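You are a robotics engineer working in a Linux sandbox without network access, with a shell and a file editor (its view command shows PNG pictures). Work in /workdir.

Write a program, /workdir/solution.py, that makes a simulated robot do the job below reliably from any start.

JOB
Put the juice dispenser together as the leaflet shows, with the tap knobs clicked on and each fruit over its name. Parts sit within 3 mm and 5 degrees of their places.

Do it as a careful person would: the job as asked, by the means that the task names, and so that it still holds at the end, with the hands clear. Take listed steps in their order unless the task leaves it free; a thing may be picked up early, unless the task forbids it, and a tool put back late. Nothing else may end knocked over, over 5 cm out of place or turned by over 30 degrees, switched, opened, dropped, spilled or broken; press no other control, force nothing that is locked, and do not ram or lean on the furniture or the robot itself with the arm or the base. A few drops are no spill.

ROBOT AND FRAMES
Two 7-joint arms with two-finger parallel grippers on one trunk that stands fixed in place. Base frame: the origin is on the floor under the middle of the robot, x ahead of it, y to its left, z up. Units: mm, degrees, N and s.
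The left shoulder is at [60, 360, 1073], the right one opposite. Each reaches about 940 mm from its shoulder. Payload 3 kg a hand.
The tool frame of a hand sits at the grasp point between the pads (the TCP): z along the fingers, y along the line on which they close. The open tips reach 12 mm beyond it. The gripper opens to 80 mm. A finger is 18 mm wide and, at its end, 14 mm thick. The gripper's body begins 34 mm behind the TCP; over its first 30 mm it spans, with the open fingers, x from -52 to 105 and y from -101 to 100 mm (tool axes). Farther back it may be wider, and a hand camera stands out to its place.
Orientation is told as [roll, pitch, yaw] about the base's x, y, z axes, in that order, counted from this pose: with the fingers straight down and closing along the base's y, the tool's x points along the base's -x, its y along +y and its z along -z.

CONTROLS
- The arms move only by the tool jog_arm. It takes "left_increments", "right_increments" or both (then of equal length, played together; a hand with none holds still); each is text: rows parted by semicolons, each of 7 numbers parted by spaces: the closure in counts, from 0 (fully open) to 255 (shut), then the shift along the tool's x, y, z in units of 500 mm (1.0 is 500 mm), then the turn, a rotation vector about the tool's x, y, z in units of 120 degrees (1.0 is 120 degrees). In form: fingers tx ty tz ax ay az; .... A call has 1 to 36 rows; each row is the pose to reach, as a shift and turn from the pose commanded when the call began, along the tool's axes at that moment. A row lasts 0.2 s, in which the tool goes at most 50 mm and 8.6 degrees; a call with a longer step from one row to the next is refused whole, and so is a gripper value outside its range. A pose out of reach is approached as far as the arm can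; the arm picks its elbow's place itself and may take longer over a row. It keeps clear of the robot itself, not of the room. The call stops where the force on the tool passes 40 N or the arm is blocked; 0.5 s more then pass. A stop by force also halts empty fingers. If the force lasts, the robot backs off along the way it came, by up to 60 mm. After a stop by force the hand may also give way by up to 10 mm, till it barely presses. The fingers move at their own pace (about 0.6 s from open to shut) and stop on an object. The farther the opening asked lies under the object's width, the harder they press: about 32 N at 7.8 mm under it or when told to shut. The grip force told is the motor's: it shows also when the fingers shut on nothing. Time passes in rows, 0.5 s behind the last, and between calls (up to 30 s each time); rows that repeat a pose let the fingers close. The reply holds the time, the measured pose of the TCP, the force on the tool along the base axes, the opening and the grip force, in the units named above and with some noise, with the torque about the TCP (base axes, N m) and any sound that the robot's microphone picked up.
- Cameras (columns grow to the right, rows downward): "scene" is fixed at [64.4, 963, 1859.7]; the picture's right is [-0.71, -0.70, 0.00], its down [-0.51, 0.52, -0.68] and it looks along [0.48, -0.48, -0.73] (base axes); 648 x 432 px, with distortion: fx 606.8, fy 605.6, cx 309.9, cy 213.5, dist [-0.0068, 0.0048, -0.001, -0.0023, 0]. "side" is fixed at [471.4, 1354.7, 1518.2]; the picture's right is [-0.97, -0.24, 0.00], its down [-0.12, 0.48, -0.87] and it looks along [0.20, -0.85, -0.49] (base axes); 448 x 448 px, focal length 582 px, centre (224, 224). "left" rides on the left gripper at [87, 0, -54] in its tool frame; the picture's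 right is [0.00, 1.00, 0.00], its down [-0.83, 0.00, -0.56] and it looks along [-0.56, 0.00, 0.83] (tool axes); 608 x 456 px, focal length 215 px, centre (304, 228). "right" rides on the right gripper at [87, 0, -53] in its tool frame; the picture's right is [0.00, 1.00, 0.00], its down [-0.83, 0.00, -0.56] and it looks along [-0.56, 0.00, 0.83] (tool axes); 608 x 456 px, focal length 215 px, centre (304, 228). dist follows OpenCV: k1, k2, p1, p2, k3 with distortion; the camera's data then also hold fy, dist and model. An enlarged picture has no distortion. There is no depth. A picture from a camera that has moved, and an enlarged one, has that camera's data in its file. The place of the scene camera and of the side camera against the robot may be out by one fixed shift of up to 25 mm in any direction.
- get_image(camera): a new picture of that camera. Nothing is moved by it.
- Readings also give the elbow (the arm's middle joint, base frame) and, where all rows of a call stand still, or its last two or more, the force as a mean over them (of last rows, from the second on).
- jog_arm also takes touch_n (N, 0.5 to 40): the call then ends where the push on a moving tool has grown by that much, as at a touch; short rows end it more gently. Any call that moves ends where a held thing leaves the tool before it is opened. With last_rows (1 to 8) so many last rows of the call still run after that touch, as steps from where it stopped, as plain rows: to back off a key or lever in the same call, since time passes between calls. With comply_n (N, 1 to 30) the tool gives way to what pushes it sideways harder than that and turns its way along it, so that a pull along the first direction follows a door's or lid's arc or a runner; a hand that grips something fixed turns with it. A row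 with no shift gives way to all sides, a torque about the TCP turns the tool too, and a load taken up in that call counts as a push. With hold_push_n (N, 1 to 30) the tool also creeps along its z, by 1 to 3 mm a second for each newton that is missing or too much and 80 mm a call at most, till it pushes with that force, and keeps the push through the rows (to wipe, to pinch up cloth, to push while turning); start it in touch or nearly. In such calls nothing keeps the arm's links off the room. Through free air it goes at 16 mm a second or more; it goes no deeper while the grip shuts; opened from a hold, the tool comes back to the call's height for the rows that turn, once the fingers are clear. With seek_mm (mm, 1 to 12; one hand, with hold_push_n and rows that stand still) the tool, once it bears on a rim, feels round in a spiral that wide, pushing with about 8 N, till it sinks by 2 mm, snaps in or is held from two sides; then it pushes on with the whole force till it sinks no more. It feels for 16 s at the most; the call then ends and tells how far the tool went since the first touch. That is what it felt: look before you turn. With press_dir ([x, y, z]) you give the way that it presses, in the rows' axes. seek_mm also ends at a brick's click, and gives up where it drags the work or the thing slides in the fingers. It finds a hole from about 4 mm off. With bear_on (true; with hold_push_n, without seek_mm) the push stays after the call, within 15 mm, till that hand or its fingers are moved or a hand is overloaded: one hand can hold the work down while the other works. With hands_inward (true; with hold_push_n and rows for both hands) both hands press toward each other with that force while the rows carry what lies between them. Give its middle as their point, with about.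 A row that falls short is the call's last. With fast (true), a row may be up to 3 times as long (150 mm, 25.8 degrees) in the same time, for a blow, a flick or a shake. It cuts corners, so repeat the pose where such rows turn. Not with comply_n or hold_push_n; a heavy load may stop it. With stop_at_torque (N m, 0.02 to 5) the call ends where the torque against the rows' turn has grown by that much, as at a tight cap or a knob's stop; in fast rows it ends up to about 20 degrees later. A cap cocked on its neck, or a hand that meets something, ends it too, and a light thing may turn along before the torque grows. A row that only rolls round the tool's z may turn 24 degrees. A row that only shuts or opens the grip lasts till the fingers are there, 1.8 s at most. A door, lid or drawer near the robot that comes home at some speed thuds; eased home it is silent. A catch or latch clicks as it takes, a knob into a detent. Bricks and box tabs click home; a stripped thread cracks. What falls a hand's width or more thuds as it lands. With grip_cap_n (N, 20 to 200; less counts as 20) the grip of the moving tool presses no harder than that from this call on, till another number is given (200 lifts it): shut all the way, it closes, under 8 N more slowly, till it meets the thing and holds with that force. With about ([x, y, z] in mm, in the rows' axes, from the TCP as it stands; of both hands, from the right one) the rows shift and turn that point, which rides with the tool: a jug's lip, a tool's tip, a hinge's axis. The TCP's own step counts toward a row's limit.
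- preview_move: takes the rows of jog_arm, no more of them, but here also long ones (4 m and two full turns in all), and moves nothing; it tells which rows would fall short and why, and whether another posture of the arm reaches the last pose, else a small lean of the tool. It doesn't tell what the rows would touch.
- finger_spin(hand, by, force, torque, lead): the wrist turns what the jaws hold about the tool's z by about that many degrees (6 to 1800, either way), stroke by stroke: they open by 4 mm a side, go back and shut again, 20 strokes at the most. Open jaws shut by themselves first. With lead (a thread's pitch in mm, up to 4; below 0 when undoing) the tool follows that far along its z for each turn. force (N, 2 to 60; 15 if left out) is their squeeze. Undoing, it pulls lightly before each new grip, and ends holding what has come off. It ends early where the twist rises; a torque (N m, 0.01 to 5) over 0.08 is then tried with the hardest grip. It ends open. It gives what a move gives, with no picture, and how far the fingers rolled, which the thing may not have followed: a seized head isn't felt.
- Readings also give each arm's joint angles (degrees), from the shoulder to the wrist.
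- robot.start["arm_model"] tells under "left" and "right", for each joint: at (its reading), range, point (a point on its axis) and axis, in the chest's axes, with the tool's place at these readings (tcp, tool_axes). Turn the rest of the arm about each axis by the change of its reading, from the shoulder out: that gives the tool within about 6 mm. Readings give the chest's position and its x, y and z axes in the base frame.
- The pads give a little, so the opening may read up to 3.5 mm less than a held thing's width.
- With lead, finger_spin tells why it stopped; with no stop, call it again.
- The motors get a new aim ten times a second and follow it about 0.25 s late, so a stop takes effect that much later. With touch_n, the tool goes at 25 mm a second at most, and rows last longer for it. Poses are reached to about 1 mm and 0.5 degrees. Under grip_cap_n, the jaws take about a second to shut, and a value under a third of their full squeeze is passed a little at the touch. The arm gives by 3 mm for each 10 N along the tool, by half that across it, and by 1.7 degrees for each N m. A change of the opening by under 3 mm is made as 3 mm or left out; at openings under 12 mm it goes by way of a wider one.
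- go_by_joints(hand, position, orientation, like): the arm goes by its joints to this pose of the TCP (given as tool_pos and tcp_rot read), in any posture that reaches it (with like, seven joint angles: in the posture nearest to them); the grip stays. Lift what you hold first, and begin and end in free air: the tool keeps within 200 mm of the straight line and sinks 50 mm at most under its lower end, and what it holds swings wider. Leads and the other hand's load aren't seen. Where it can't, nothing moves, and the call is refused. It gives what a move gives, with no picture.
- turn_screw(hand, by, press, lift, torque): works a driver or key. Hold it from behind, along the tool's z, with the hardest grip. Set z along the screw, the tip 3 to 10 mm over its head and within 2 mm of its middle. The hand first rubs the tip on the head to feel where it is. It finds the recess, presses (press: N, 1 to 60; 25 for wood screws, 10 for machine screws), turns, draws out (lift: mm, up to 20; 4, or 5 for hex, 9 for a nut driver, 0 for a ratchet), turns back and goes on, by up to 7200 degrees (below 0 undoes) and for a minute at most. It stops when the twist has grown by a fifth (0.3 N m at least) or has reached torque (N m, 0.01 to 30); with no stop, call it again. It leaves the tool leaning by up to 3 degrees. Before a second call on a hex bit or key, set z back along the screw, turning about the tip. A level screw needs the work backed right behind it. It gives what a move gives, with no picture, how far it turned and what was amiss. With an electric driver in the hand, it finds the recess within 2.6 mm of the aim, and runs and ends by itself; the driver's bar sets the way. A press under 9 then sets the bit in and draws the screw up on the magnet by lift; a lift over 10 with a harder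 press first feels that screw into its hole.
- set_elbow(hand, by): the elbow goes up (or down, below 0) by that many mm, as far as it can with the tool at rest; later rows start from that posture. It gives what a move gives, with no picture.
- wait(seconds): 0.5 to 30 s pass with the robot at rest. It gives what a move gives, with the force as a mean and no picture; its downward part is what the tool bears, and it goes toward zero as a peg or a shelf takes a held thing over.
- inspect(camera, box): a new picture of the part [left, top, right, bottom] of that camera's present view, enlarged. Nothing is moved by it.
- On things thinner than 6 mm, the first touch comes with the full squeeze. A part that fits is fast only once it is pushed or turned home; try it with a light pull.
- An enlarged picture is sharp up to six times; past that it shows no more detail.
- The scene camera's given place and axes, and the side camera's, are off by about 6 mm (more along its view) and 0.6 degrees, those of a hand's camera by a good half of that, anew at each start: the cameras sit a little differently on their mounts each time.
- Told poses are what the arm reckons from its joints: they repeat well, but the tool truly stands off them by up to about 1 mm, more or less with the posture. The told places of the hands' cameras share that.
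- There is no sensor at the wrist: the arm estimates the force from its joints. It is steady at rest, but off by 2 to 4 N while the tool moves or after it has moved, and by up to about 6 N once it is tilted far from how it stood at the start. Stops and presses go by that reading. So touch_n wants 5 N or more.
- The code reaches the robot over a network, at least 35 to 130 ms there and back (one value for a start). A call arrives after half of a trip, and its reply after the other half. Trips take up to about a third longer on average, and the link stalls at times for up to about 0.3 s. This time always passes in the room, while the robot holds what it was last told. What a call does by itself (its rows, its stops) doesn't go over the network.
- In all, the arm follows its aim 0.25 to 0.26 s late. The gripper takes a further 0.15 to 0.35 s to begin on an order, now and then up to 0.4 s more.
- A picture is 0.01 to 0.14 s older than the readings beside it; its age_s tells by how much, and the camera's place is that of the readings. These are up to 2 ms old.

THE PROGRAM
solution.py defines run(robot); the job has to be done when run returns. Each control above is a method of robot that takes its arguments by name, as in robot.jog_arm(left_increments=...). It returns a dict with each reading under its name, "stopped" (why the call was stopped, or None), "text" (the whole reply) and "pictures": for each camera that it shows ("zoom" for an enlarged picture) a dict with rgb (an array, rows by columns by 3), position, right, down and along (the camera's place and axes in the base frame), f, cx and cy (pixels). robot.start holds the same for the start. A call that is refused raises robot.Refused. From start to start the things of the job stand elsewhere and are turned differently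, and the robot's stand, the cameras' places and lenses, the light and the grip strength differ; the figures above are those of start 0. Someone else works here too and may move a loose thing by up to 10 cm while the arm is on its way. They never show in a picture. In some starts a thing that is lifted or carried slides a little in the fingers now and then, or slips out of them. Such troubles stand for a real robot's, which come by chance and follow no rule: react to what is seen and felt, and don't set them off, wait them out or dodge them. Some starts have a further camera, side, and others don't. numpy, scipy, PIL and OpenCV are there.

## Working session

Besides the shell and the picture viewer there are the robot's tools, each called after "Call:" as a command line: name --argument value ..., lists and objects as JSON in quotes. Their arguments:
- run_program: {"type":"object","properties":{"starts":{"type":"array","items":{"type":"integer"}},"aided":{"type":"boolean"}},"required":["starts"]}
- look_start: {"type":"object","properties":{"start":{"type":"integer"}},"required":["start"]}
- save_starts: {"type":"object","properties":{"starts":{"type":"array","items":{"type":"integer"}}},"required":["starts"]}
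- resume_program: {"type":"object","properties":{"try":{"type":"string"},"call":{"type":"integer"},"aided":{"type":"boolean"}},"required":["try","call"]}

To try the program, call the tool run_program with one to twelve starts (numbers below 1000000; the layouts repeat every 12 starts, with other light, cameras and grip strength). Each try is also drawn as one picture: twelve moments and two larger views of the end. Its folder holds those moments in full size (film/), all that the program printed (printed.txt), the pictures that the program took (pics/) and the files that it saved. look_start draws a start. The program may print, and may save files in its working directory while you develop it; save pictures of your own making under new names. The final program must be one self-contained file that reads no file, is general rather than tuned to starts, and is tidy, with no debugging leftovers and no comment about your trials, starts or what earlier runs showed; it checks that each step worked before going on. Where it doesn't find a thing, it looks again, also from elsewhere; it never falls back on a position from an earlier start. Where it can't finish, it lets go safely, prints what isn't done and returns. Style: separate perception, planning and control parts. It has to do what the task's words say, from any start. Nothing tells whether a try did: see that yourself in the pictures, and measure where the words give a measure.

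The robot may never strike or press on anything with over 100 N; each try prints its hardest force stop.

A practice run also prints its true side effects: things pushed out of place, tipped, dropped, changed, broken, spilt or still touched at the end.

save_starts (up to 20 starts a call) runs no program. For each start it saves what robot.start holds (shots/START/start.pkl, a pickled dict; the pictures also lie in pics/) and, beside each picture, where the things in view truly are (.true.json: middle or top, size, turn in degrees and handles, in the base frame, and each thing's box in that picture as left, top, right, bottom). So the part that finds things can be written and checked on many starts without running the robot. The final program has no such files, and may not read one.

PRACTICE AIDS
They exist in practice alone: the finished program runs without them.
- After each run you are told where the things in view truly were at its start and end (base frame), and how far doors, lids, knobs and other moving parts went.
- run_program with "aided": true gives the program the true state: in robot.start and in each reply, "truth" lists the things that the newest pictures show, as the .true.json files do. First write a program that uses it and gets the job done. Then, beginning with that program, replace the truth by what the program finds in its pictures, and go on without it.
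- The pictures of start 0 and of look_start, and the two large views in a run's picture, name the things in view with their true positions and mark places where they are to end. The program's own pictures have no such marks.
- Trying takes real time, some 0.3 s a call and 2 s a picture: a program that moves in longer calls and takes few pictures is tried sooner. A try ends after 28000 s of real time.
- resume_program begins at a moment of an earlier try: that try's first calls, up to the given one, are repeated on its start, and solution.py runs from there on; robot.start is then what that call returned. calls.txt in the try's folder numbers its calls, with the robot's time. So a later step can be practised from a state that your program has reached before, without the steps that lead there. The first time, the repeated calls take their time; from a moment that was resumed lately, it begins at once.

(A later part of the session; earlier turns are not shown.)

View /tmp/m.png

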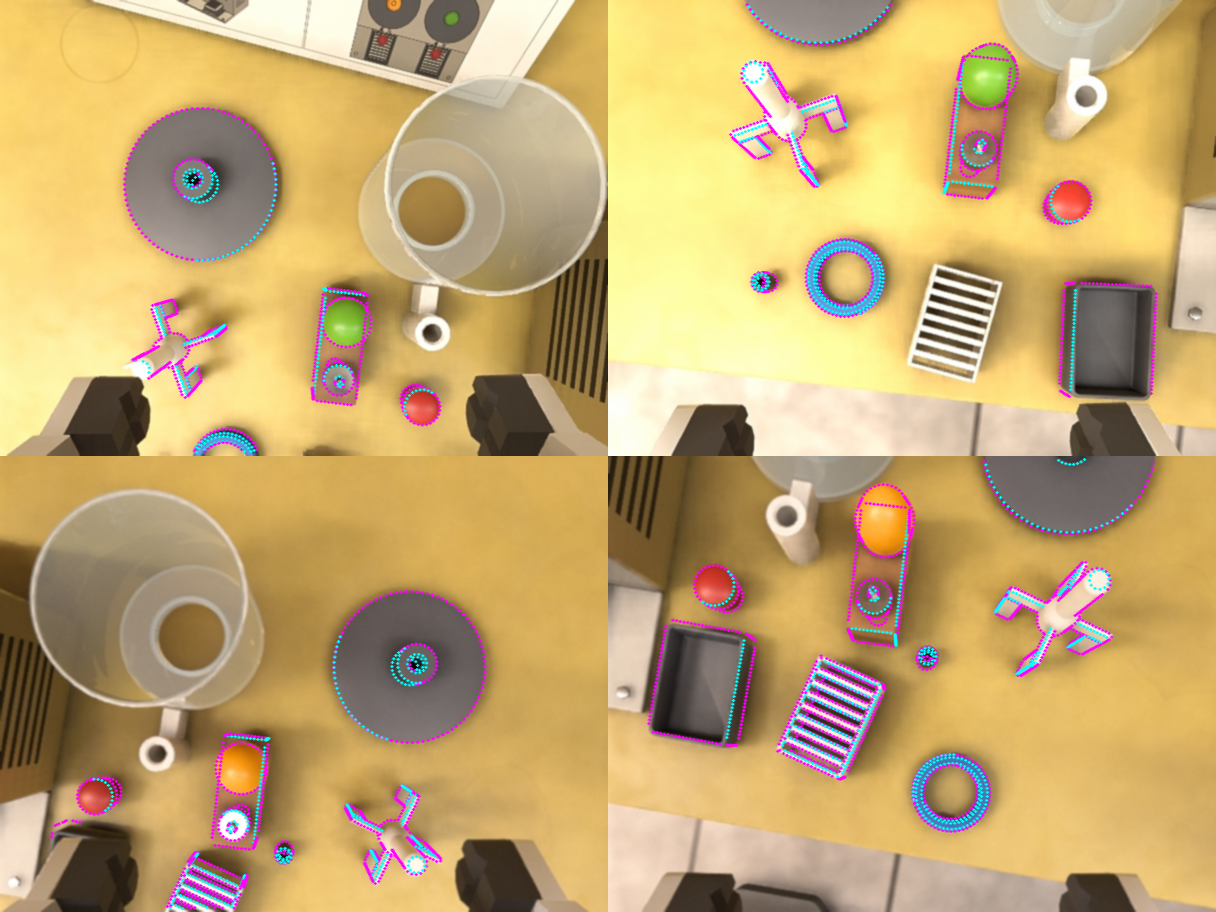

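```bash
cd /workdir && ls -la . dev dev/src && wc -l dev/src/* && cat dev/src/10_geometry.py dev/src/20_models.py
```

```text
.:
total 44
drwxr-xr-x  7 agent agent 4096 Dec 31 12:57 .
drwxr-xr-x 22 root  root  4096 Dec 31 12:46 ..
drwxr-xr-x  3 agent agent 4096 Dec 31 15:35 dev
-rw-r--r--  1 agent agent  331 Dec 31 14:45 mont.py
drwxr-xr-x  2 agent agent 4096 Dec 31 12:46 pics
drwxr-xr-x 25 agent agent 4096 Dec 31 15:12 runs
drwxr-xr-x 14 agent agent 4096 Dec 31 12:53 shots
-rw-r--r--  1 agent agent  424 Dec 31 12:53 showtrue.py
-rw-r--r--  1 agent agent 6830 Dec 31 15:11 solution.py
drwxr-xr-x  3 agent agent 4096 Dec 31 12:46 start0

dev:
total 120
drwxr-xr-x 3 agent agent 4096 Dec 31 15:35 .
drwxr-xr-x 7 agent agent 4096 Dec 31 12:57 ..
-rw-r--r-- 1 agent agent 1695 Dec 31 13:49 ba.py
-rw-r--r-- 1 agent agent 4193 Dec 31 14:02 ba1.py
-rw-r--r-- 1 agent agent 2718 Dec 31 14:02 ba2.py
-rw-r--r-- 1 agent agent 4437 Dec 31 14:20 ba3.py
-rw-r--r-- 1 agent agent 1575 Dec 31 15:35 c1.py
-rw-r--r-- 1 agent agent 2234 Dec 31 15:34 c2.py
-rw-r--r-- 1 agent agent 1329 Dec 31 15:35 c3.py
-rw-r--r-- 1 agent agent 5374 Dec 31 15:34 cal.pkl
-rw-r--r-- 1 agent agent 1320 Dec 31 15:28 dv.py
-rw-r--r-- 1 agent agent  537 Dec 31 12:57 e1.py
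-rw-r--r-- 1 agent agent 1564 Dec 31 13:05 e2.py
-rw-r--r-- 1 agent agent 1519 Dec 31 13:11 e3.py
-rw-r--r-- 1 agent agent 1915 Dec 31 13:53 e4.py
-rw-r--r-- 1 agent agent 2899 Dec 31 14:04 e5.py
-rw-r--r-- 1 agent agent 2591 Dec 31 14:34 e6.py
-rw-r--r-- 1 agent agent 1969 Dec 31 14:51 e7.py
-rw-r--r-- 1 agent agent 2128 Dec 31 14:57 e8.py
-rw-r--r-- 1 agent agent 1254 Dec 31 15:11 e9.py
-rw-r--r-- 1 agent agent  626 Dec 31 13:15 ld.py
-rw-r--r-- 1 agent agent 2086 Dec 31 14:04 mountsC.pkl
-rw-r--r-- 1 agent agent 2086 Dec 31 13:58 mountsR.pkl
-rw-r--r-- 1 agent agent 1744 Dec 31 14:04 rect.py
drwxr-xr-x 2 agent agent 4096 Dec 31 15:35 src
-rw-r--r-- 1 agent agent 5576 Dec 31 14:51 xlib.py

dev/src:
total 52
drwxr-xr-x 2 agent agent 4096 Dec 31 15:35 .
drwxr-xr-x 3 agent agent 4096 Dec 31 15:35 ..
-rw-r--r-- 1 agent agent 9239 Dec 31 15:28 10_geometry.py
-rw-r--r-- 1 agent agent 7287 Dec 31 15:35 20_models.py
-rw-r--r-- 1 agent agent 9391 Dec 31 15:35 30_edges.py
-rw-r--r-- 1 agent agent 9608 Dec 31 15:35 40_finding.py
  227 dev/src/10_geometry.py
  152 dev/src/20_models.py
  189 dev/src/30_edges.py
  204 dev/src/40_finding.py
  772 total
"""Assemble the two-bowl juice dispenser in the order of its leaflet.

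Lengths are in mm and angles in degrees; a pose is a 4 x 4 matrix in the robot's base frame.
The file runs: geometry, part models, perception, planning, control, the job.
"""
import itertools
from dataclasses import dataclass, field
from functools import cached_property, lru_cache

import cv2
import numpy as np
from scipy.optimize import least_squares
from scipy.spatial.transform import Rotation

# ======================================================================================
# Geometry
# ======================================================================================

UP = np.array([0.0, 0.0, 1.0])


def unit(v):
    return v / (np.linalg.norm(v, axis=-1, keepdims=True) + 1e-12)


def wrap(angle, period=360.0):
    return (angle + period / 2) % period - period / 2


def turn(axes, angles):
    return Rotation.from_euler(axes, angles, degrees=True).as_matrix()


def make_pose(position=(0, 0, 0), axes=None):
    pose = np.eye(4)
    pose[:3, 3] = position
    if axes is not None:
        pose[:3, :3] = axes
    return pose


def inverse(pose):
    return make_pose(-pose[:3, :3].T @ pose[:3, 3], pose[:3, :3].T)


def to_world(pose, points):
    return np.asarray(points, float) @ pose[:3, :3].T + pose[:3, 3]


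def to_local(pose, points):
    return (np.asarray(points, float) - pose[:3, 3]) @ pose[:3, :3]


def shifted(pose, offset):
    return make_pose(pose[:3, 3] + offset, pose[:3, :3])


def nudged(pose, step, frame):
    """The pose after a shift (step[:3]) and a turn (step[3:], radians) given in a frame."""
    return frame @ make_pose(step[:3], Rotation.from_rotvec(step[3:]).as_matrix()) @ inverse(frame) @ pose


def difference(pose, reference, frame):
    """The step that nudged() needs to take the reference to the pose."""
    change = inverse(frame) @ pose @ inverse(reference) @ frame
    return np.r_[change[:3, 3], Rotation.from_matrix(change[:3, :3]).as_rotvec()]


def azimuth(v):
    return np.degrees(np.arctan2(v[1], v[0]))


def angle_between(a, b):
    return np.degrees(np.arccos(np.clip(unit(a) @ unit(b), -1, 1)))


def lattice(*ticks):
    return np.stack(np.meshgrid(*ticks, indexing="ij"), -1).reshape(-1, len(ticks))


def slab_crossing(points, eye, low, high):
    """Where the sight lines from points (0) to the eye (1) enter and leave a box."""
    way = eye - points
    way = np.where(np.abs(way) < 1e-9, 1e-9, way)
    a, b = (low - points) / way, (high - points) / way
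    return np.maximum(np.minimum(a, b).max(1), 0), np.minimum(np.maximum(a, b).min(1), 1)


def line_samples(a, b, spacing):
    """Points along a straight edge, clear of its corners, with their tangents."""
    a, b = np.asarray(a, float), np.asarray(b, float)
    count = sample_count(np.linalg.norm(b - a), spacing)
    share = 0.05 + 0.9 * (np.arange(count) + 0.5) / max(count, 1)
    return np.hstack([a + share[:, None] * (b - a), np.tile(unit(b - a), (count, 1))])


def sample_count(length, spacing):
    return int(min(round(length / spacing), 90))


class Box:
    """A cuboid with its sides along the axes. Outline rows: point, tangent, on-silhouette flag."""

    def __init__(self, xs, ys, zs):
        self.low, self.high = np.sort(np.array([xs, ys, zs], float), axis=1).T

    def distance(self, points):
        gap = np.maximum(self.low - points, points - self.high)
        return np.linalg.norm(np.maximum(gap, 0), axis=-1) + np.minimum(gap.max(-1), 0)

    def hides(self, points, eye, grow):
        enter, leave = slab_crossing(points, eye, self.low - grow, self.high + grow)
        return enter < leave

    def outline(self, eye, spacing):
        rows = []
        bounds = np.array([self.low, self.high])
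        facing = np.array([eye < self.low, eye > self.high])
        for along, i, j in itertools.product(range(3), (0, 1), (0, 1)):
            p, q = (along + 1) % 3, (along + 2) % 3
            if facing[i, p] or facing[j, q]:
                ends = bounds.copy()
                ends[:, p], ends[:, q] = bounds[i, p], bounds[j, q]
                line = line_samples(*ends, spacing)
                rows.append(np.c_[line, np.full(len(line), facing[i, p] != facing[j, q])])
        return np.vstack(rows) if rows else np.zeros((0, 7))

    def skin(self, spacing):
        ticks = [np.linspace(a, b, int(np.ceil((b - a) / spacing)) + 1) for a, b in zip(self.low, self.high)]
        return np.vstack([lattice(*(t[[0, -1]] if k == face else t for k, t in enumerate(ticks)))
                          for face in range(3)])


class Lathe:
    """A solid of revolution about an upright axis; its (radius, height) profile runs anticlockwise."""

    CREASE = np.cos(np.radians(40))

    def __init__(self, profile, at=(0, 0), opaque=True):
        self.profile = np.array(profile, float)
        self.sides = np.roll(self.profile, -1, 0) - self.profile
        self.normals = unit(self.sides[:, ::-1] * [1, -1])
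        self.real = self.profile[:, 0] + np.roll(self.profile[:, 0], -1) > 0
        self.at = np.array([*at, 0.0])
        radius = self.profile[:, 0].max()
        self.low = self.at + [-radius, -radius, self.profile[:, 1].min()]
        self.high = self.at + [radius, radius, self.profile[:, 1].max()]
        self.opaque = opaque

    def distance(self, points):
        r = np.hypot(points[..., 0] - self.at[0], points[..., 1] - self.at[1])
        z = points[..., 2]
        nearest, inside = np.full(r.shape, np.inf), np.zeros(r.shape, bool)
        for (r0, z0), (dr, dz) in zip(self.profile[self.real], self.sides[self.real]):
            share = np.clip(((r - r0) * dr + (z - z0) * dz) / (dr * dr + dz * dz), 0, 1)
            nearest = np.minimum(nearest, np.hypot(r - r0 - share * dr, z - z0 - share * dz))
            if dz:
                inside ^= ((z0 > z) != (z0 + dz > z)) & (r < r0 + (z - z0) * dr / dz)
        return np.where(inside, -nearest, nearest)

    def hides(self, points, eye, grow):
        enter, leave = slab_crossing(points, eye, self.low - grow, self.high + grow)
        hidden = (enter < leave) & self.opaque
        if hidden.any():
            share = np.linspace(enter[hidden], leave[hidden], 24)[..., None]
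            hidden[hidden] = self.distance(points[hidden] + share * (eye - points[hidden])).min(0) < grow
        return hidden

    def ring(self, r, z, angles):
        return self.at + np.c_[r * np.cos(angles), r * np.sin(angles), np.full(len(angles), z)]

    def outline(self, eye, spacing):
        rows = []
        ex, ey, ez = eye - self.at
        for k, (r, z) in enumerate(self.profile):
            angles = np.linspace(0, 2 * np.pi, sample_count(2 * np.pi * r, spacing), endpoint=False)
            sight = np.c_[ex * np.cos(angles) + ey * np.sin(angles) - r, np.full(len(angles), ez - z)]
            before, after = sight @ self.normals[k - 1] > 0, sight @ self.normals[k] > 0
            creased = self.normals[k - 1] @ self.normals[k] < self.CREASE
            circle = np.c_[self.ring(r, z, angles), -np.sin(angles), np.cos(angles), 0 * angles, before != after]
            rows.append(circle[(before != after) | (creased & before)])
            dr, dz = self.sides[k]
            if self.real[k] and dz > 0:
                cosine = (r + (ez - z) * dr / dz) / (np.hypot(ex, ey) + 1e-9)
                if abs(cosine) < 0.98:
                    grazing = np.arctan2(ey, ex) + np.arccos(cosine) * np.array([-1, 1])
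                    for a, b in zip(self.ring(r, z, grazing), self.ring(r + dr, z + dz, grazing)):
                        line = line_samples(a, b, spacing)
                        rows.append(np.c_[line, np.ones(len(line))])
        return np.vstack(rows)

    def skin(self, spacing):
        rings = []
        for start, side in zip(self.profile[self.real], self.sides[self.real]):
            for share in np.arange(0, 1, 1 / np.ceil(np.linalg.norm(side) / spacing)):
                r, z = start + share * side
                count = int(2 * np.pi * r / spacing) + 4
                rings.append(self.ring(r, z, np.arange(count) * 2 * np.pi / count))
        return np.vstack(rings)


class Shape:
    """A union of solids, with flat marks (pairs of end points) that show as edges too."""

    def __init__(self, solids, marks=()):
        self.solids, self.marks = list(solids), list(marks)
        self.low = np.min([s.low for s in self.solids], axis=0)
        self.high = np.max([s.high for s in self.solids], axis=0)
        self.middle, self.span = (self.low + self.high) / 2, (self.high - self.low).max()

    def distance(self, points):
        return np.min([s.distance(points) for s in self.solids], axis=0)

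    def hides(self, points, eye, grow):
        return np.any([s.hides(points, eye, grow) for s in self.solids], axis=0)

    def outline(self, eye, spacing):
        rows = [s.outline(eye, spacing) for s in self.solids]
        for a, b in self.marks:
            line = line_samples(a, b, spacing)
            rows.append(np.c_[line, np.ones(len(line))])
        rows = np.vstack(rows)
        return rows[~self.hides(rows[:, :3], eye, -0.15)]

    @lru_cache(maxsize=None)
    def skin(self, spacing):
        return np.vstack([s.skin(spacing) for s in self.solids])
# ======================================================================================
# Models. A part's origin is under its middle; the base's is on the table between its posts.
# ======================================================================================

STATION = 72.0
LABEL_MIDDLE = (-72.2, 82.5)
PAD_HALF_WIDTH, PAD_TIP, PAD_MIDDLE = 9.0, 12.0, 3.0
FULL_OPENING = 80.0
NOMINAL_MOUNT = make_pose([86.8, 0, -53.2], turn("YZ", [-34.23, 90]))


def base_shape():
    solids = [Box((-72.7, 72.7), (-145.5, 145.5), (124, 129.4)),
              Box((-72.1, 71), (-144.4, 144.4), (0, 126)),
              Box((-162.7, -71), (-144.4, 144.4), (0, 5.5))]
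    marks = []
    for y in (STATION, -STATION):
        solids.append(Lathe([(0, 129), (20, 129), (20, 173), (14, 180), (3, 180), (3, 195), (1.8, 196.5),
                             (0, 196.5)], (0, y)))
        solids.append(Box((-160, -156.5), (y - 30, y + 30), (5, 11.5)))
        for side in (1, -1):
            solids.append(Box((-160, -71), (y + side * 29, y + side * 32.5), (5, 11.5)))
            solids.append(Box((-72, -62), (y + side * 8.5, y + side * 13.5), (129, 140)))
        x, z = LABEL_MIDDLE
        corners = [(x, y + 42.55 * a, z + 25 * b) for a, b in ((1, 1), (1, -1), (-1, -1), (-1, 1))]
        marks += zip(corners, corners[1:] + corners[:1])
    return Shape(solids, marks)


def grid_shape():
    sides = [Box((-36, 36), (side * 24, side * 21.7), (0, 28)) for side in (1, -1)]
    ends = [Box((end * 36, end * 33.7), (-22, 22), (12, 28)) for end in (1, -1)]
    slats = [Box((8.68 * k - 2, 8.68 * k + 2), (-22, 22), (22.5, 28)) for k in range(-3, 4)]
    return Shape(sides + ends + slats)


def paddle_shape():
    solids = [Lathe([(0, 31), (11, 31), (11, 49.5), (7, 54.5), (7, 97.5), (5, 100), (0, 100)])]
    for side, (inner, heights) in itertools.product((1, -1), [(10, (34, 46)), (24, (0, 35))]):
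        radial = (side * inner, side * 36)
        solids += [Box(radial, (-1.5, 1.5), heights), Box((-1.5, 1.5), radial, heights)]
    return Shape(solids)


def bowl_shape():
    return Shape([Lathe([(56.5, 0), (59.5, 0), (59.5, 125), (56.5, 125)], opaque=False),
                  Lathe([(6.9, 0), (13, 0), (13, 44), (8.4, 44), (6.9, 42.5)], (-95, 0)),
                  Box((-84, -58), (-6.3, 6.3), (0, 35))])


def turned(*profile):
    return Shape([Lathe(profile)])


@lru_cache(maxsize=None)
def jaws_shape(opening):
    """Palm and fingers in the tool frame."""
    solids = [Box((-22, 22), (-102, 102), (-70, -34))]
    for side in (1, -1):
        inner = opening / 2
        solids += [Box((-PAD_HALF_WIDTH, PAD_HALF_WIDTH), (side * inner, side * (inner + 14.5)), (-7, PAD_TIP)),
                   Box((-10, 10), (side * (inner + 8), side * (inner + 21)), (-16, -7)),
                   Box((-11, 11), (side * (inner + 10), side * (inner + 27)), (-34, -16))]
    return Shape(solids)


@lru_cache(maxsize=None)
def hand_shape(opening):
    """The jaws with the gripper's body, its camera and the last link."""
    return Shape(jaws_shape(opening).solids + [
        Box((-31, 31), (-102, 102), (-118, -70)), Box((-52, -31), (-17, 17), (-84, -46)),
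        Box((72, 112), (-15, 15), (-90, -47)), Box((22, 76), (-12, 12), (-110, -62)),
        Lathe([(0, -300), (48, -300), (48, -150), (92, -150), (92, -118), (0, -118)])])


def pad_edges():
    """The dark pads' borders as the hand's own camera sees them with the jaws wide open."""
    marks = []
    for side in (1, -1):
        marks += [((8.8, side * 49.25, -6), (8.8, side * 49.25, 9)),
                  ((8.8, side * 48.15, -6.1), (-8.8, side * 48.15, -6.1)),
                  ((-8.8, side * 40.5, -6.1), (-8.8, side * 48, -6.1))]
    return Shape([Box((0, 0), (0, 0), (0, 0))], marks)


@dataclass(eq=False)
class Kind:
    """One sort of thing: how it looks, where it is held, and how it goes into its place.

    period: the turn about its axis after which it is the same again (0 if it is round)
    stand: how high it stands in a block's hole, if it comes in one
    width, tip, rim: the jaws close on this width, with their tips at this height, so far off the axis
    seat: its place, from the foot of its station's post at table level
    entry: how far above the seat it can first touch; press: the push that seats it, in N
    tight: it is a push fit; soft: it squashes in a firm grip
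    """

    name: str
    shape: Shape
    colour: str
    count: int = 2
    period: float = 0
    stand: float = 0
    width: float = 0
    tip: float = 0
    rim: float = 0
    seat: tuple = ()
    entry: float = 0
    press: float = 8
    tight: bool = False
    soft: bool = False


PADS = pad_edges()
BASE = Kind("base", base_shape(), "white", count=1, period=360)
BLOCK = Kind("block", Shape([Box((-42, 42), (-16, 16), (0, 36))]), "brown", period=180)
PAN = Kind("drip pan", Shape([Box((-40, 40), (-28, 28), (0, 21.7))]), "dark",
           period=180, width=56, tip=8.5, seat=(-115.5, 0, 6), entry=6)
GRID = Kind("drip grid", grid_shape(), "white", period=180, width=48, tip=20, seat=(-115.5, 0, 10), entry=18)
SEAL = Kind("seal", turned((21.3, 0), (26.5, 0), (28, 1.5), (28, 10), (26, 12), (21.8, 12), (20.3, 10.5),
                           (20.3, 1.5)), "blue",
            width=55.5, tip=1.2, seat=(0, 0, 130), entry=50, press=22, tight=True, soft=True)
BEARING = Kind("bearing", turned((4.3, 0), (6.2, 0), (7, 0.8), (7, 14.7), (6, 16), (4.3, 16), (3.2, 14.8),
                                 (3.2, 1.2)), "black",
               width=13.5, tip=2, seat=(0, 0, 180), entry=17, press=28, tight=True)
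BOWL = Kind("bowl", bowl_shape(), "glass", period=360, width=3, tip=103, rim=58, seat=(0, 0, 130), entry=13, press=12)
PADDLE = Kind("paddle", paddle_shape(), "white", period=90, width=13.5, tip=81, seat=(0, 0, 149), entry=16)
PISTON = Kind("piston", turned((0, 0), (5, 0), (6.6, 2), (6.6, 34), (11, 34), (11, 44.5), (3, 44.5), (3, 53.5),
                               (1.8, 55), (0, 55)), "steel",
              stand=2, width=21.5, tip=35.3, seat=(-95, 0, 140.7), entry=34, press=16, tight=True)
KNOB = Kind("knob", turned((0, 0), (12, 0), (12, 11), (14, 13), (14, 21.2), (9.3, 25.3), (0, 25.5)), "red",
            width=27.5, tip=6, seat=(-95, 0, 186), entry=10, press=30, tight=True)
LID = Kind("lid", turned((0, 0), (52, 0), (56, 7), (62, 7), (62, 10), (15, 13), (15, 33), (7.3, 33), (5.35, 31),
                         (5.35, 15), (0, 15)), "dark", width=29.5, tip=15, seat=(0, 0, 248), entry=7)
LIME = Kind("lime", turned((0, 0), (5, 0), (5, 18), (10, 18), (16.5, 24), (17.6, 36), (13.2, 45.3), (5, 50),
                           (0, 51)), "green", count=1, stand=18, width=34.5, tip=21, seat=(0, 0, 263), entry=18)
MANGO = Kind("mango", turned((0, 0), (5, 0), (5, 18), (10, 18), (16.5, 25), (18.2, 39), (14, 52), (5, 58.5),
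                             (0, 59)), "orange", count=1, stand=18, width=36, tip=24, seat=(0, 0, 263), entry=18)

LEAFLET = [PAN, GRID, SEAL, BEARING, BOWL, PADDLE, PISTON, KNOB, LID]
SEARCH_ORDER = [LID, PAN, SEAL, KNOB, LIME, MANGO, BOWL, GRID, PADDLE, BLOCK, PISTON, BEARING]


@dataclass(eq=False)
class Thing:
    kind: Kind
    pose: np.ndarray
    fixed: bool = False

    @property
    def middle(self):
        return to_world(self.pose, self.kind.shape.middle)
```

```bash
cd /workdir && cat dev/src/30_edges.py dev/src/40_finding.py
```

```text
# ======================================================================================
# Perception: pictures and edges
# ======================================================================================

COLOURS = dict(
    dark=[((-0.12, 0.12), (-0.25, 0.1), (0, 0.75)), ((-0.15, 0.3), (-0.3, 0.7), (0, 0.42))],
    black=[((-0.2, 0.4), (-0.3, 0.8), (0, 0.45))],
    white=[((-0.08, 0.14), (-0.1, 0.28), (0.6, 9))],
    glass=[((-0.1, 0.1), (-0.1, 0.3), (0.45, 9))],
    steel=[((-0.12, 0.4), (-0.15, 0.32), (0.2, 9))],
    brown=[((0.16, 0.45), (0.2, 0.8), (0.25, 1.1))],
    blue=[((-9, -0.12), (-9, -0.1), (0, 9))],
    red=[((0.55, 9), (-0.3, 0.7), (0, 9))],
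    green=[((-9, -0.18), (0.55, 9), (0, 9))],
    orange=[((0.15, 0.65), (0.78, 9), (0.55, 9))])
VIVID = ("blue", "red", "green", "orange")


@dataclass
class Camera:
    """What is known of a hand's camera: its pose in the tool frame and how it shows grey."""

    mount: np.ndarray = field(default_factory=NOMINAL_MOUNT.copy)
    grey: np.ndarray = field(default_factory=lambda: np.array([180.0, 170.0, 158.0]))


class View:
    """A picture with its camera's pose (x right, y down, z along the view) and the hand in it."""

    def __init__(self, picture, camera, tool_position, opening):
        axes = Rotation.from_matrix(np.transpose([picture[key] for key in ("right", "down", "along")]))
        self.tool = make_pose(tool_position, axes.as_matrix() @ NOMINAL_MOUNT[:3, :3].T)
        self.camera, self.opening = camera, round(opening)
        self.focal, self.centre = picture["f"], np.array([picture["cx"], picture["cy"]]) - 0.5
        self.rgb = cv2.GaussianBlur(np.asarray(picture["rgb"], np.float32), (0, 0), 0.8)
        self.size = np.array(self.rgb.shape[1::-1])

    @property
    def pose(self):
        return self.tool @ self.camera.mount

    @property
    def eye(self):
        return self.pose[:3, 3]

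    def scale(self, point):
        """Pixels per millimetre at a point."""
        return self.focal / max(to_local(self.pose, point)[2], 60.0)

    def project(self, points):
        local = to_local(self.pose, points)
        return self.centre + self.focal * local[..., :2] / np.maximum(local[..., 2:], 1.0)

    def rays(self, pixels):
        flat = (np.asarray(pixels, float) - self.centre) / self.focal
        return unit(np.concatenate([flat, np.ones_like(flat[..., :1])], -1) @ self.pose[:3, :3].T)

    def on_level(self, pixels, height):
        rays = self.rays(pixels)
        return self.eye + rays * (height - self.eye[2]) / np.minimum(rays[..., 2:], -1e-3)

    def covers(self, pixels, margin=0):
        return np.all((pixels >= margin) & (pixels <= self.size - 1 - margin), axis=-1)

    def hidden(self, points, blockers):
        """Which points lie behind the hand itself or one of the (shape, pose) blockers."""
        hidden = jaws_shape(self.opening).hides(to_local(self.tool, points), self.camera.mount[:3, 3], 0.8)
        for shape, pose in blockers:
            hidden |= shape.hides(to_local(pose, points), to_local(pose, self.eye), -0.3)
        return hidden

    @cached_property
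    def grain(self):
        """Cosine and sine of twice the edge direction at each pixel, fading out where it is flat."""
        gx, gy = (cv2.Sobel(self.rgb, cv2.CV_32F, *order, scale=1 / 8) for order in ((1, 0), (0, 1)))
        xx, xy, yy = (cv2.GaussianBlur((a * b).sum(2), (0, 0), 1.0) for a, b in ((gx, gx), (gx, gy), (gy, gy)))
        return np.dstack([xx - yy, 2 * xy]) / (xx + yy + 60)[..., None]

    @cached_property
    def tints(self):
        """Log red/green, log green/blue and brightness at each pixel, against the camera's grey."""
        logs = np.log((self.rgb + 4) / self.camera.grey)
        return np.dstack([-np.diff(logs), self.rgb.max(2) / self.camera.grey.max()]).astype(np.float32)

    def mask(self, colour):
        ranges = [cv2.inRange(self.tints, *np.transpose(limits).astype(float)) for limits in COLOURS[colour]]
        return np.any(ranges, axis=0).astype(np.float32)


def sample(image, pixels, border=cv2.BORDER_CONSTANT):
    """Values of an image at a two-dimensional array of pixels."""
    pixels = np.asarray(pixels, np.float32)
    return cv2.remap(image, pixels[..., 0], pixels[..., 1], cv2.INTER_LINEAR, borderMode=border)


class Outline:
    """The edges of a posed shape that a view should show, and where they turn up in it."""

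    GAP = 4.0

    def __init__(self, view, shape, pose, blockers=()):
        self.view = view
        self.scale = view.scale(to_world(pose, shape.middle))
        rows = shape.outline(to_local(pose, view.eye), self.GAP / self.scale)
        points = to_world(pose, rows[:, :3])
        keep = view.covers(view.project(points), 3) & (to_local(view.pose, points)[:, 2] > 15)
        if shape is not PADS:
            keep[keep] = ~view.hidden(points[keep], blockers)
        self.points, self.outer = points[keep], rows[keep, 6] > 0
        self.shown = self.outer.sum() / max(rows[:, 6].sum(), 1)
        self.pixels = view.project(self.points)
        along = unit(view.project(self.points + 0.05 * rows[keep, 3:6] @ pose[:3, :3].T) - self.pixels)
        self.normals = along[:, ::-1] * [1, -1]

    def best_shift(self, reach):
        """The shift in pixels, within reach mm, that lays the outline best on like-directed edges."""
        if not len(self.points):
            return np.zeros(2)
        ticks = np.linspace(-1, 1, 41) * reach * self.scale
        shifts = lattice(ticks, ticks)
        some = slice(None, None, len(self.points) // 300 + 1)
        nx, ny = self.normals[some].T
        grain = cv2.GaussianBlur(self.view.grain, (0, 0), max(ticks[1] - ticks[0], 1.0))
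        merit = (sample(grain, shifts[:, None] + self.pixels[some]) * np.c_[nx * nx - ny * ny, 2 * nx * ny])
        return shifts[merit.sum((1, 2)).argmax()]

    def jacobian(self, frame):
        """How many pixels each edge moves along its normal for a step of nudged() in the frame."""
        local = to_local(self.view.pose, self.points)
        inward = -(self.normals * local[:, :2]).sum(1) / local[:, 2]
        slopes = np.c_[self.normals, inward] * self.view.focal / local[:, 2:]
        slopes = slopes @ self.view.pose[:3, :3].T @ frame[:3, :3]
        return np.hstack([slopes, np.cross(to_local(frame, self.points), slopes)])

    def match(self, reach):
        """Offset of the likeliest edge within reach pixels of each sample, and a weight for it."""
        if not len(self.points):
            return np.zeros(0), np.zeros(0)
        across = np.arange(-reach - 2, reach + 3)
        colours = sample(self.view.rgb, self.pixels[:, None] + across[:, None] * self.normals[:, None],
                         cv2.BORDER_REPLICATE)
        strength = np.linalg.norm(colours[:, 2:] - colours[:, :-2], axis=2) / 2
        steps = across[2:-2]
        before, here, after = strength[:, :-2], strength[:, 1:-1], strength[:, 2:]
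        merit = np.sqrt(here) * (here >= before) * (here >= after) * np.exp(-(steps / reach) ** 2)
        pick = (np.arange(len(merit)), merit.argmax(1))
        bend = np.minimum(before[pick] - 2 * here[pick] + after[pick], -1e-3)
        offsets = steps[pick[1]] + np.clip((before[pick] - after[pick]) / (2 * bend), -0.5, 0.5)
        return offsets, np.clip((here[pick] - 2.5) / 6, 0, 1) * (merit[pick] > 0)

    def support(self):
        """The share of the silhouette that lies on a like-directed edge of the picture."""
        if self.outer.sum() < 6:
            return 0.0
        slack = max(1.5, 0.5 * self.scale)
        offsets, weights = self.match(int(slack) + 2)
        nx, ny = self.normals.T
        grain = unit(sample(self.view.grain, [self.pixels + offsets[:, None] * self.normals])[0])
        aligned = grain[:, 0] * (nx * nx - ny * ny) + grain[:, 1] * 2 * nx * ny > 0.7
        return ((np.abs(offsets) < slack) & (weights > 0.1) & aligned)[self.outer].mean()


def slide(view, shape, pose, reach, blockers=()):
    """The pose moved on its level, by up to reach mm, to where the shape's outline fits best."""
    middle = to_world(pose, shape.middle)
    pixel = view.project(middle) + Outline(view, shape, pose, blockers).best_shift(reach)
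    return shifted(pose, view.on_level(pixel, middle[2]) - middle)


def fit(views, shape, guess, spread, reach, blockers=(), frame=None):
    """Draw a pose onto the edges that lie within reach mm of its outline.

    spread gives how far it may plausibly shift along and turn about the frame's three axes.
    """
    frame = make_pose(to_world(guess, shape.middle)) if frame is None else frame
    firmness = 1 / np.maximum(np.r_[spread[:3], np.radians(spread[3:])], 1e-6) ** 2
    pose = guess
    for share in (1, 1, 0.6, 0.4, 0.25, 0):
        matrix, vector = np.diag(firmness), -firmness * difference(pose, guess, frame)
        for view in views:
            outline = Outline(view, shape, pose, blockers)
            pixels = int(max(share * reach, 0.5) * outline.scale) + 2
            offsets, weights = outline.match(pixels)
            weights = weights / (1 + (3 * offsets / pixels) ** 2) / max(1.0, 0.5 * outline.scale) ** 2
            jacobian = outline.jacobian(frame)
            matrix += jacobian.T @ (weights[:, None] * jacobian)
            vector += jacobian.T @ (weights * offsets)
        pose = nudged(pose, np.linalg.solve(matrix, vector), frame)
    return pose
# ======================================================================================
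# Perception: calibration and finding things
# ======================================================================================


def blobs(mask, count):
    """Centres and areas of the largest patches of a mask."""
    closed = cv2.morphologyEx(mask.astype(np.uint8), cv2.MORPH_CLOSE, np.ones((3, 3), np.uint8))
    contours, _ = cv2.findContours(closed, cv2.RETR_EXTERNAL, cv2.CHAIN_APPROX_SIMPLE)
    moments = sorted((cv2.moments(cv2.convexHull(c)) for c in contours), key=lambda m: -m["m00"])
    return [np.array([m["m10"], m["m01"]]) / m["m00"] for m in moments[:count] if m["m00"] > 30]


def fit_base(view, guess):
    pose = slide(view, BASE.shape, guess, 25)
    for reach in (8, 2):
        pose = fit([view], BASE.shape, pose, [20, 20, 20, 1, 1, 3], reach)
    return pose, Outline(view, BASE.shape, pose).support()


def find_base(view):
    """The base's pose and the side (+1: left) of its mango label, or None; found by its two labels."""
    for mango, lime in itertools.product(blobs(view.mask("orange"), 2), blobs(view.mask("green"), 2)):
        ends = view.on_level([mango, lime], view.eye[2] - 1) - view.eye
        ends *= 2 * STATION / np.linalg.norm(ends[0] - ends[1])
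        inward = np.cross(ends[0] - ends[1], UP)
        side = int(np.sign(inward @ ends[0]))
        axes = turn("z", azimuth(side * inward))
        origin = view.eye + ends.mean(0) - axes @ [LABEL_MIDDLE[0], 0, LABEL_MIDDLE[1]]
        pose, support = fit_base(view, make_pose(origin, axes))
        if support > 0.55:
            return make_pose(pose[:3, 3], turn("z", azimuth(pose[:3, 0]))), side
    return None


def calibrate(camera, base_views, pad_views, guess):
    """Set a camera's mount and grey from views of the base and of its own pads; give the base's pose."""
    fits = [(view, *fit_base(view, guess)) for view in base_views]
    sightings = [(view.tool, inverse(view.pose) @ pose) for view, pose, support in fits if support > 0.55]
    if len(sightings) < 3:
        return None
    frame = guess @ make_pose(BASE.shape.middle)
    noise = np.r_[[0.4] * 3, [np.radians(0.1)] * 3]

    def solve(freedom):
        start = camera.mount

        def unpack(x):
            return nudged(start, x[:6], np.eye(4)), nudged(guess, np.r_[x[6:9], 0, 0, x[9]], frame)

        def errors(x):
            mount, base = unpack(x)
            misses = [difference(tool @ mount @ seen, base, frame) / noise for tool, seen in sightings]
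            return np.r_[np.ravel(misses), x[:3] / freedom]

        camera.mount, base = unpack(least_squares(errors, np.zeros(10), x_scale="jac").x)
        return base

    solve(freedom=10.0)
    tool = pad_views[0].tool
    for reach in (3, 1):
        pads = fit(pad_views, PADS, tool, [3, 3, 3, 0, 0, 0], reach, frame=tool)
        camera.mount = shifted(camera.mount, -to_local(tool, pads[:3, 3]))
    if min(Outline(view, PADS, view.tool).support() for view in pad_views) < 0.6:
        return None
    base = solve(freedom=0.01)
    sole = to_world(base, lattice(np.linspace(-150, -100, 6), np.linspace(-25, 25, 6), [6]))
    camera.grey = np.median(sample(base_views[0].rgb, [base_views[0].project(sole)])[0], axis=0)
    return base


def resting_poses(kind):
    """The ways in which a thing may be found on the table, as poses over the origin."""
    return [make_pose([0, 0, kind.stand])]


@lru_cache(maxsize=None)
def probes(kind):
    """A few points in the body of a thing, at which its colour is looked for."""
    points = []
    for solid in kind.shape.solids:
        inner = lattice(*np.linspace(solid.low, solid.high, 24)[1:-1].T)
        depth = -solid.distance(inner)
        inner = inner[(depth > min(1.5, 0.6 * depth.max())) & (inner[:, 2] > kind.stand)]
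        count = max(60 // len(kind.shape.solids), 6)
        points.append(np.random.default_rng(0).choice(inner, count))
    return np.vstack(points)


def likeness(view, kind, pose, blockers):
    """How well (0 to 1) a thing at this pose agrees with the picture, and how much of it is in sight."""
    outline = Outline(view, kind.shape, pose, blockers)
    points = to_world(pose, probes(kind))
    points = points[view.covers(view.project(points)) & ~view.hidden(points, blockers)]
    if len(points) < 5:
        return 0.0, 0.0
    colour = sample(view.mask(kind.colour), [view.project(points)]).mean()
    return outline.support() * min(1.0, colour / 0.55), outline.shown


def settle(view, kind, guess, blockers, reach):
    """The pose near a guess at which a resting thing shows in the picture."""
    is_round = kind.period == 0 and abs(guess[2, 2]) > 0.99
    pose = slide(view, kind.shape, guess, reach, blockers)
    return fit([view], kind.shape, pose, [5, 5, 0, 0, 0, 0 if is_round else 10], min(reach, 2 if is_round else 5),
               blockers)


def free_mask(view, kind, things):
    """Pixels of a thing's colour that are not accounted for by the hand or by known things."""
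    mask = view.mask(kind.colour)
    rivals = [(t.kind.shape, t.pose) for t in things if kind.colour not in VIVID or t.kind is kind]
    for shape, pose in rivals + [(jaws_shape(view.opening), view.tool)]:
        for solid in shape.solids:
            corners = to_world(pose, solid.skin(15))
            if getattr(solid, "opaque", True) or kind.colour in ("white", "glass"):
                hull = cv2.convexHull(np.clip(view.project(corners), -2e4, 2e4).astype(np.int32))
                cv2.fillConvexPoly(mask, hull, 0)
    return mask


def colour_seeds(view, kind, rest, mask, count):
    """Poses at which a thing resting that way would cover a patch of its colour."""
    middle = to_world(rest, kind.shape.middle)
    scale = view.focal / max(view.eye[2] - middle[2], 100.0)
    around = cv2.blur(mask, (int(1.6 * kind.shape.span * scale) | 1,) * 2)
    step = max(1, int(scale * max(2.0, kind.shape.span / 30)))
    pixels = np.argwhere(around[::step, ::step] > 0.03)[:, ::-1] * step
    places = view.on_level(pixels, middle[2])
    near = np.linalg.norm(places - view.eye, axis=1) < 600
    pixels, places = pixels[near][:32000], places[near][:32000]
    if not len(pixels):
        return []
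    period = kind.period if abs(rest[2, 2]) > 0.99 else 360
    turns = [make_pose(axes=turn("z", yaw)) @ shifted(rest, -middle) for yaw in np.arange(0, max(period, 1), 12)]
    cover = np.array([sample(mask, view.project(places[:, None] + to_world(pose, probes(kind)))).mean(1)
                      for pose in turns])
    merit = np.where(cover.max(0) > 0.4, cover.max(0) - 0.7 * around[pixels[:, 1], pixels[:, 0]], 0)
    seeds = []
    while len(seeds) < count and merit.max() > 0.25:
        best = merit.argmax()
        seeds.append(shifted(turns[cover[:, best].argmax()], places[best]))
        merit[np.linalg.norm(places - places[best], axis=1) < 0.5 * kind.shape.span] = 0
    return seeds


class Scene:
    """What stands where. The base sets the table's level and the places of the parts."""

    FOUND, STILL_THERE = 0.62, 0.45

    def __init__(self, base_pose):
        self.base = base_pose
        self.table = base_pose[2, 3]
        self.things = [Thing(BASE, base_pose, fixed=True)]

    def seat(self, kind, station):
        return self.base @ make_pose(np.add(kind.seat, [0, station * STATION, 0]))

    def of(self, kind):
        return [thing for thing in self.things if thing.kind is kind]

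    def missing(self):
        return [kind for kind in SEARCH_ORDER if len(self.of(kind)) < kind.count]

    def blockers(self, near, but=None):
        return [(thing.kind.shape, thing.pose) for thing in self.things if thing is not but
                and np.linalg.norm(thing.middle[:2] - near[:2]) < 60 + thing.kind.shape.span]

    def track(self, view, thing, reach):
        """Bring a thing's pose up to date; False if the picture shows that it has gone."""
        blockers = self.blockers(thing.middle, thing)
        pose = settle(view, thing.kind, thing.pose, blockers, reach)
        if likeness(view, thing.kind, pose, blockers)[0] < self.STILL_THERE:
            return False
        thing.pose = pose
        return True

    def search(self, view, kind):
        """Add the best match for a thing of this kind in the picture, if there is a good one."""
        mask = free_mask(view, kind, self.things)
        seeds = [block.pose @ make_pose([x, 0, kind.stand]) for block in self.of(BLOCK) for x in (-22, 22)
                 if kind.stand]
        for rest in resting_poses(kind):
            seeds += colour_seeds(view, kind, shifted(rest, self.table * UP), mask, 4)
        best, best_merit = None, self.FOUND
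        for seed in seeds:
            blockers = self.blockers(seed[:3, 3])
            if Outline(view, kind.shape, seed, blockers).shown < 0.35:
                continue
            thing = Thing(kind, settle(view, kind, seed, blockers, 4 + kind.shape.span / 12))
            merit, shown = likeness(view, kind, thing.pose, blockers)
            merit *= min(1.0, shown / (0.4 if kind.stand else 0.65))
            if merit > best_merit and not self.overlaps(thing):
                best, best_merit = thing, merit
        if best:
            best.merit = best_merit
            self.things.append(best)
        return best

    def overlaps(self, thing):
        points = to_world(thing.pose, probes(thing.kind))
        return any((other.kind.shape.distance(to_local(other.pose, points)) < 0).mean() > 0.25
                   for other in self.things if BLOCK not in (other.kind, thing.kind) or other.kind is thing.kind)
```

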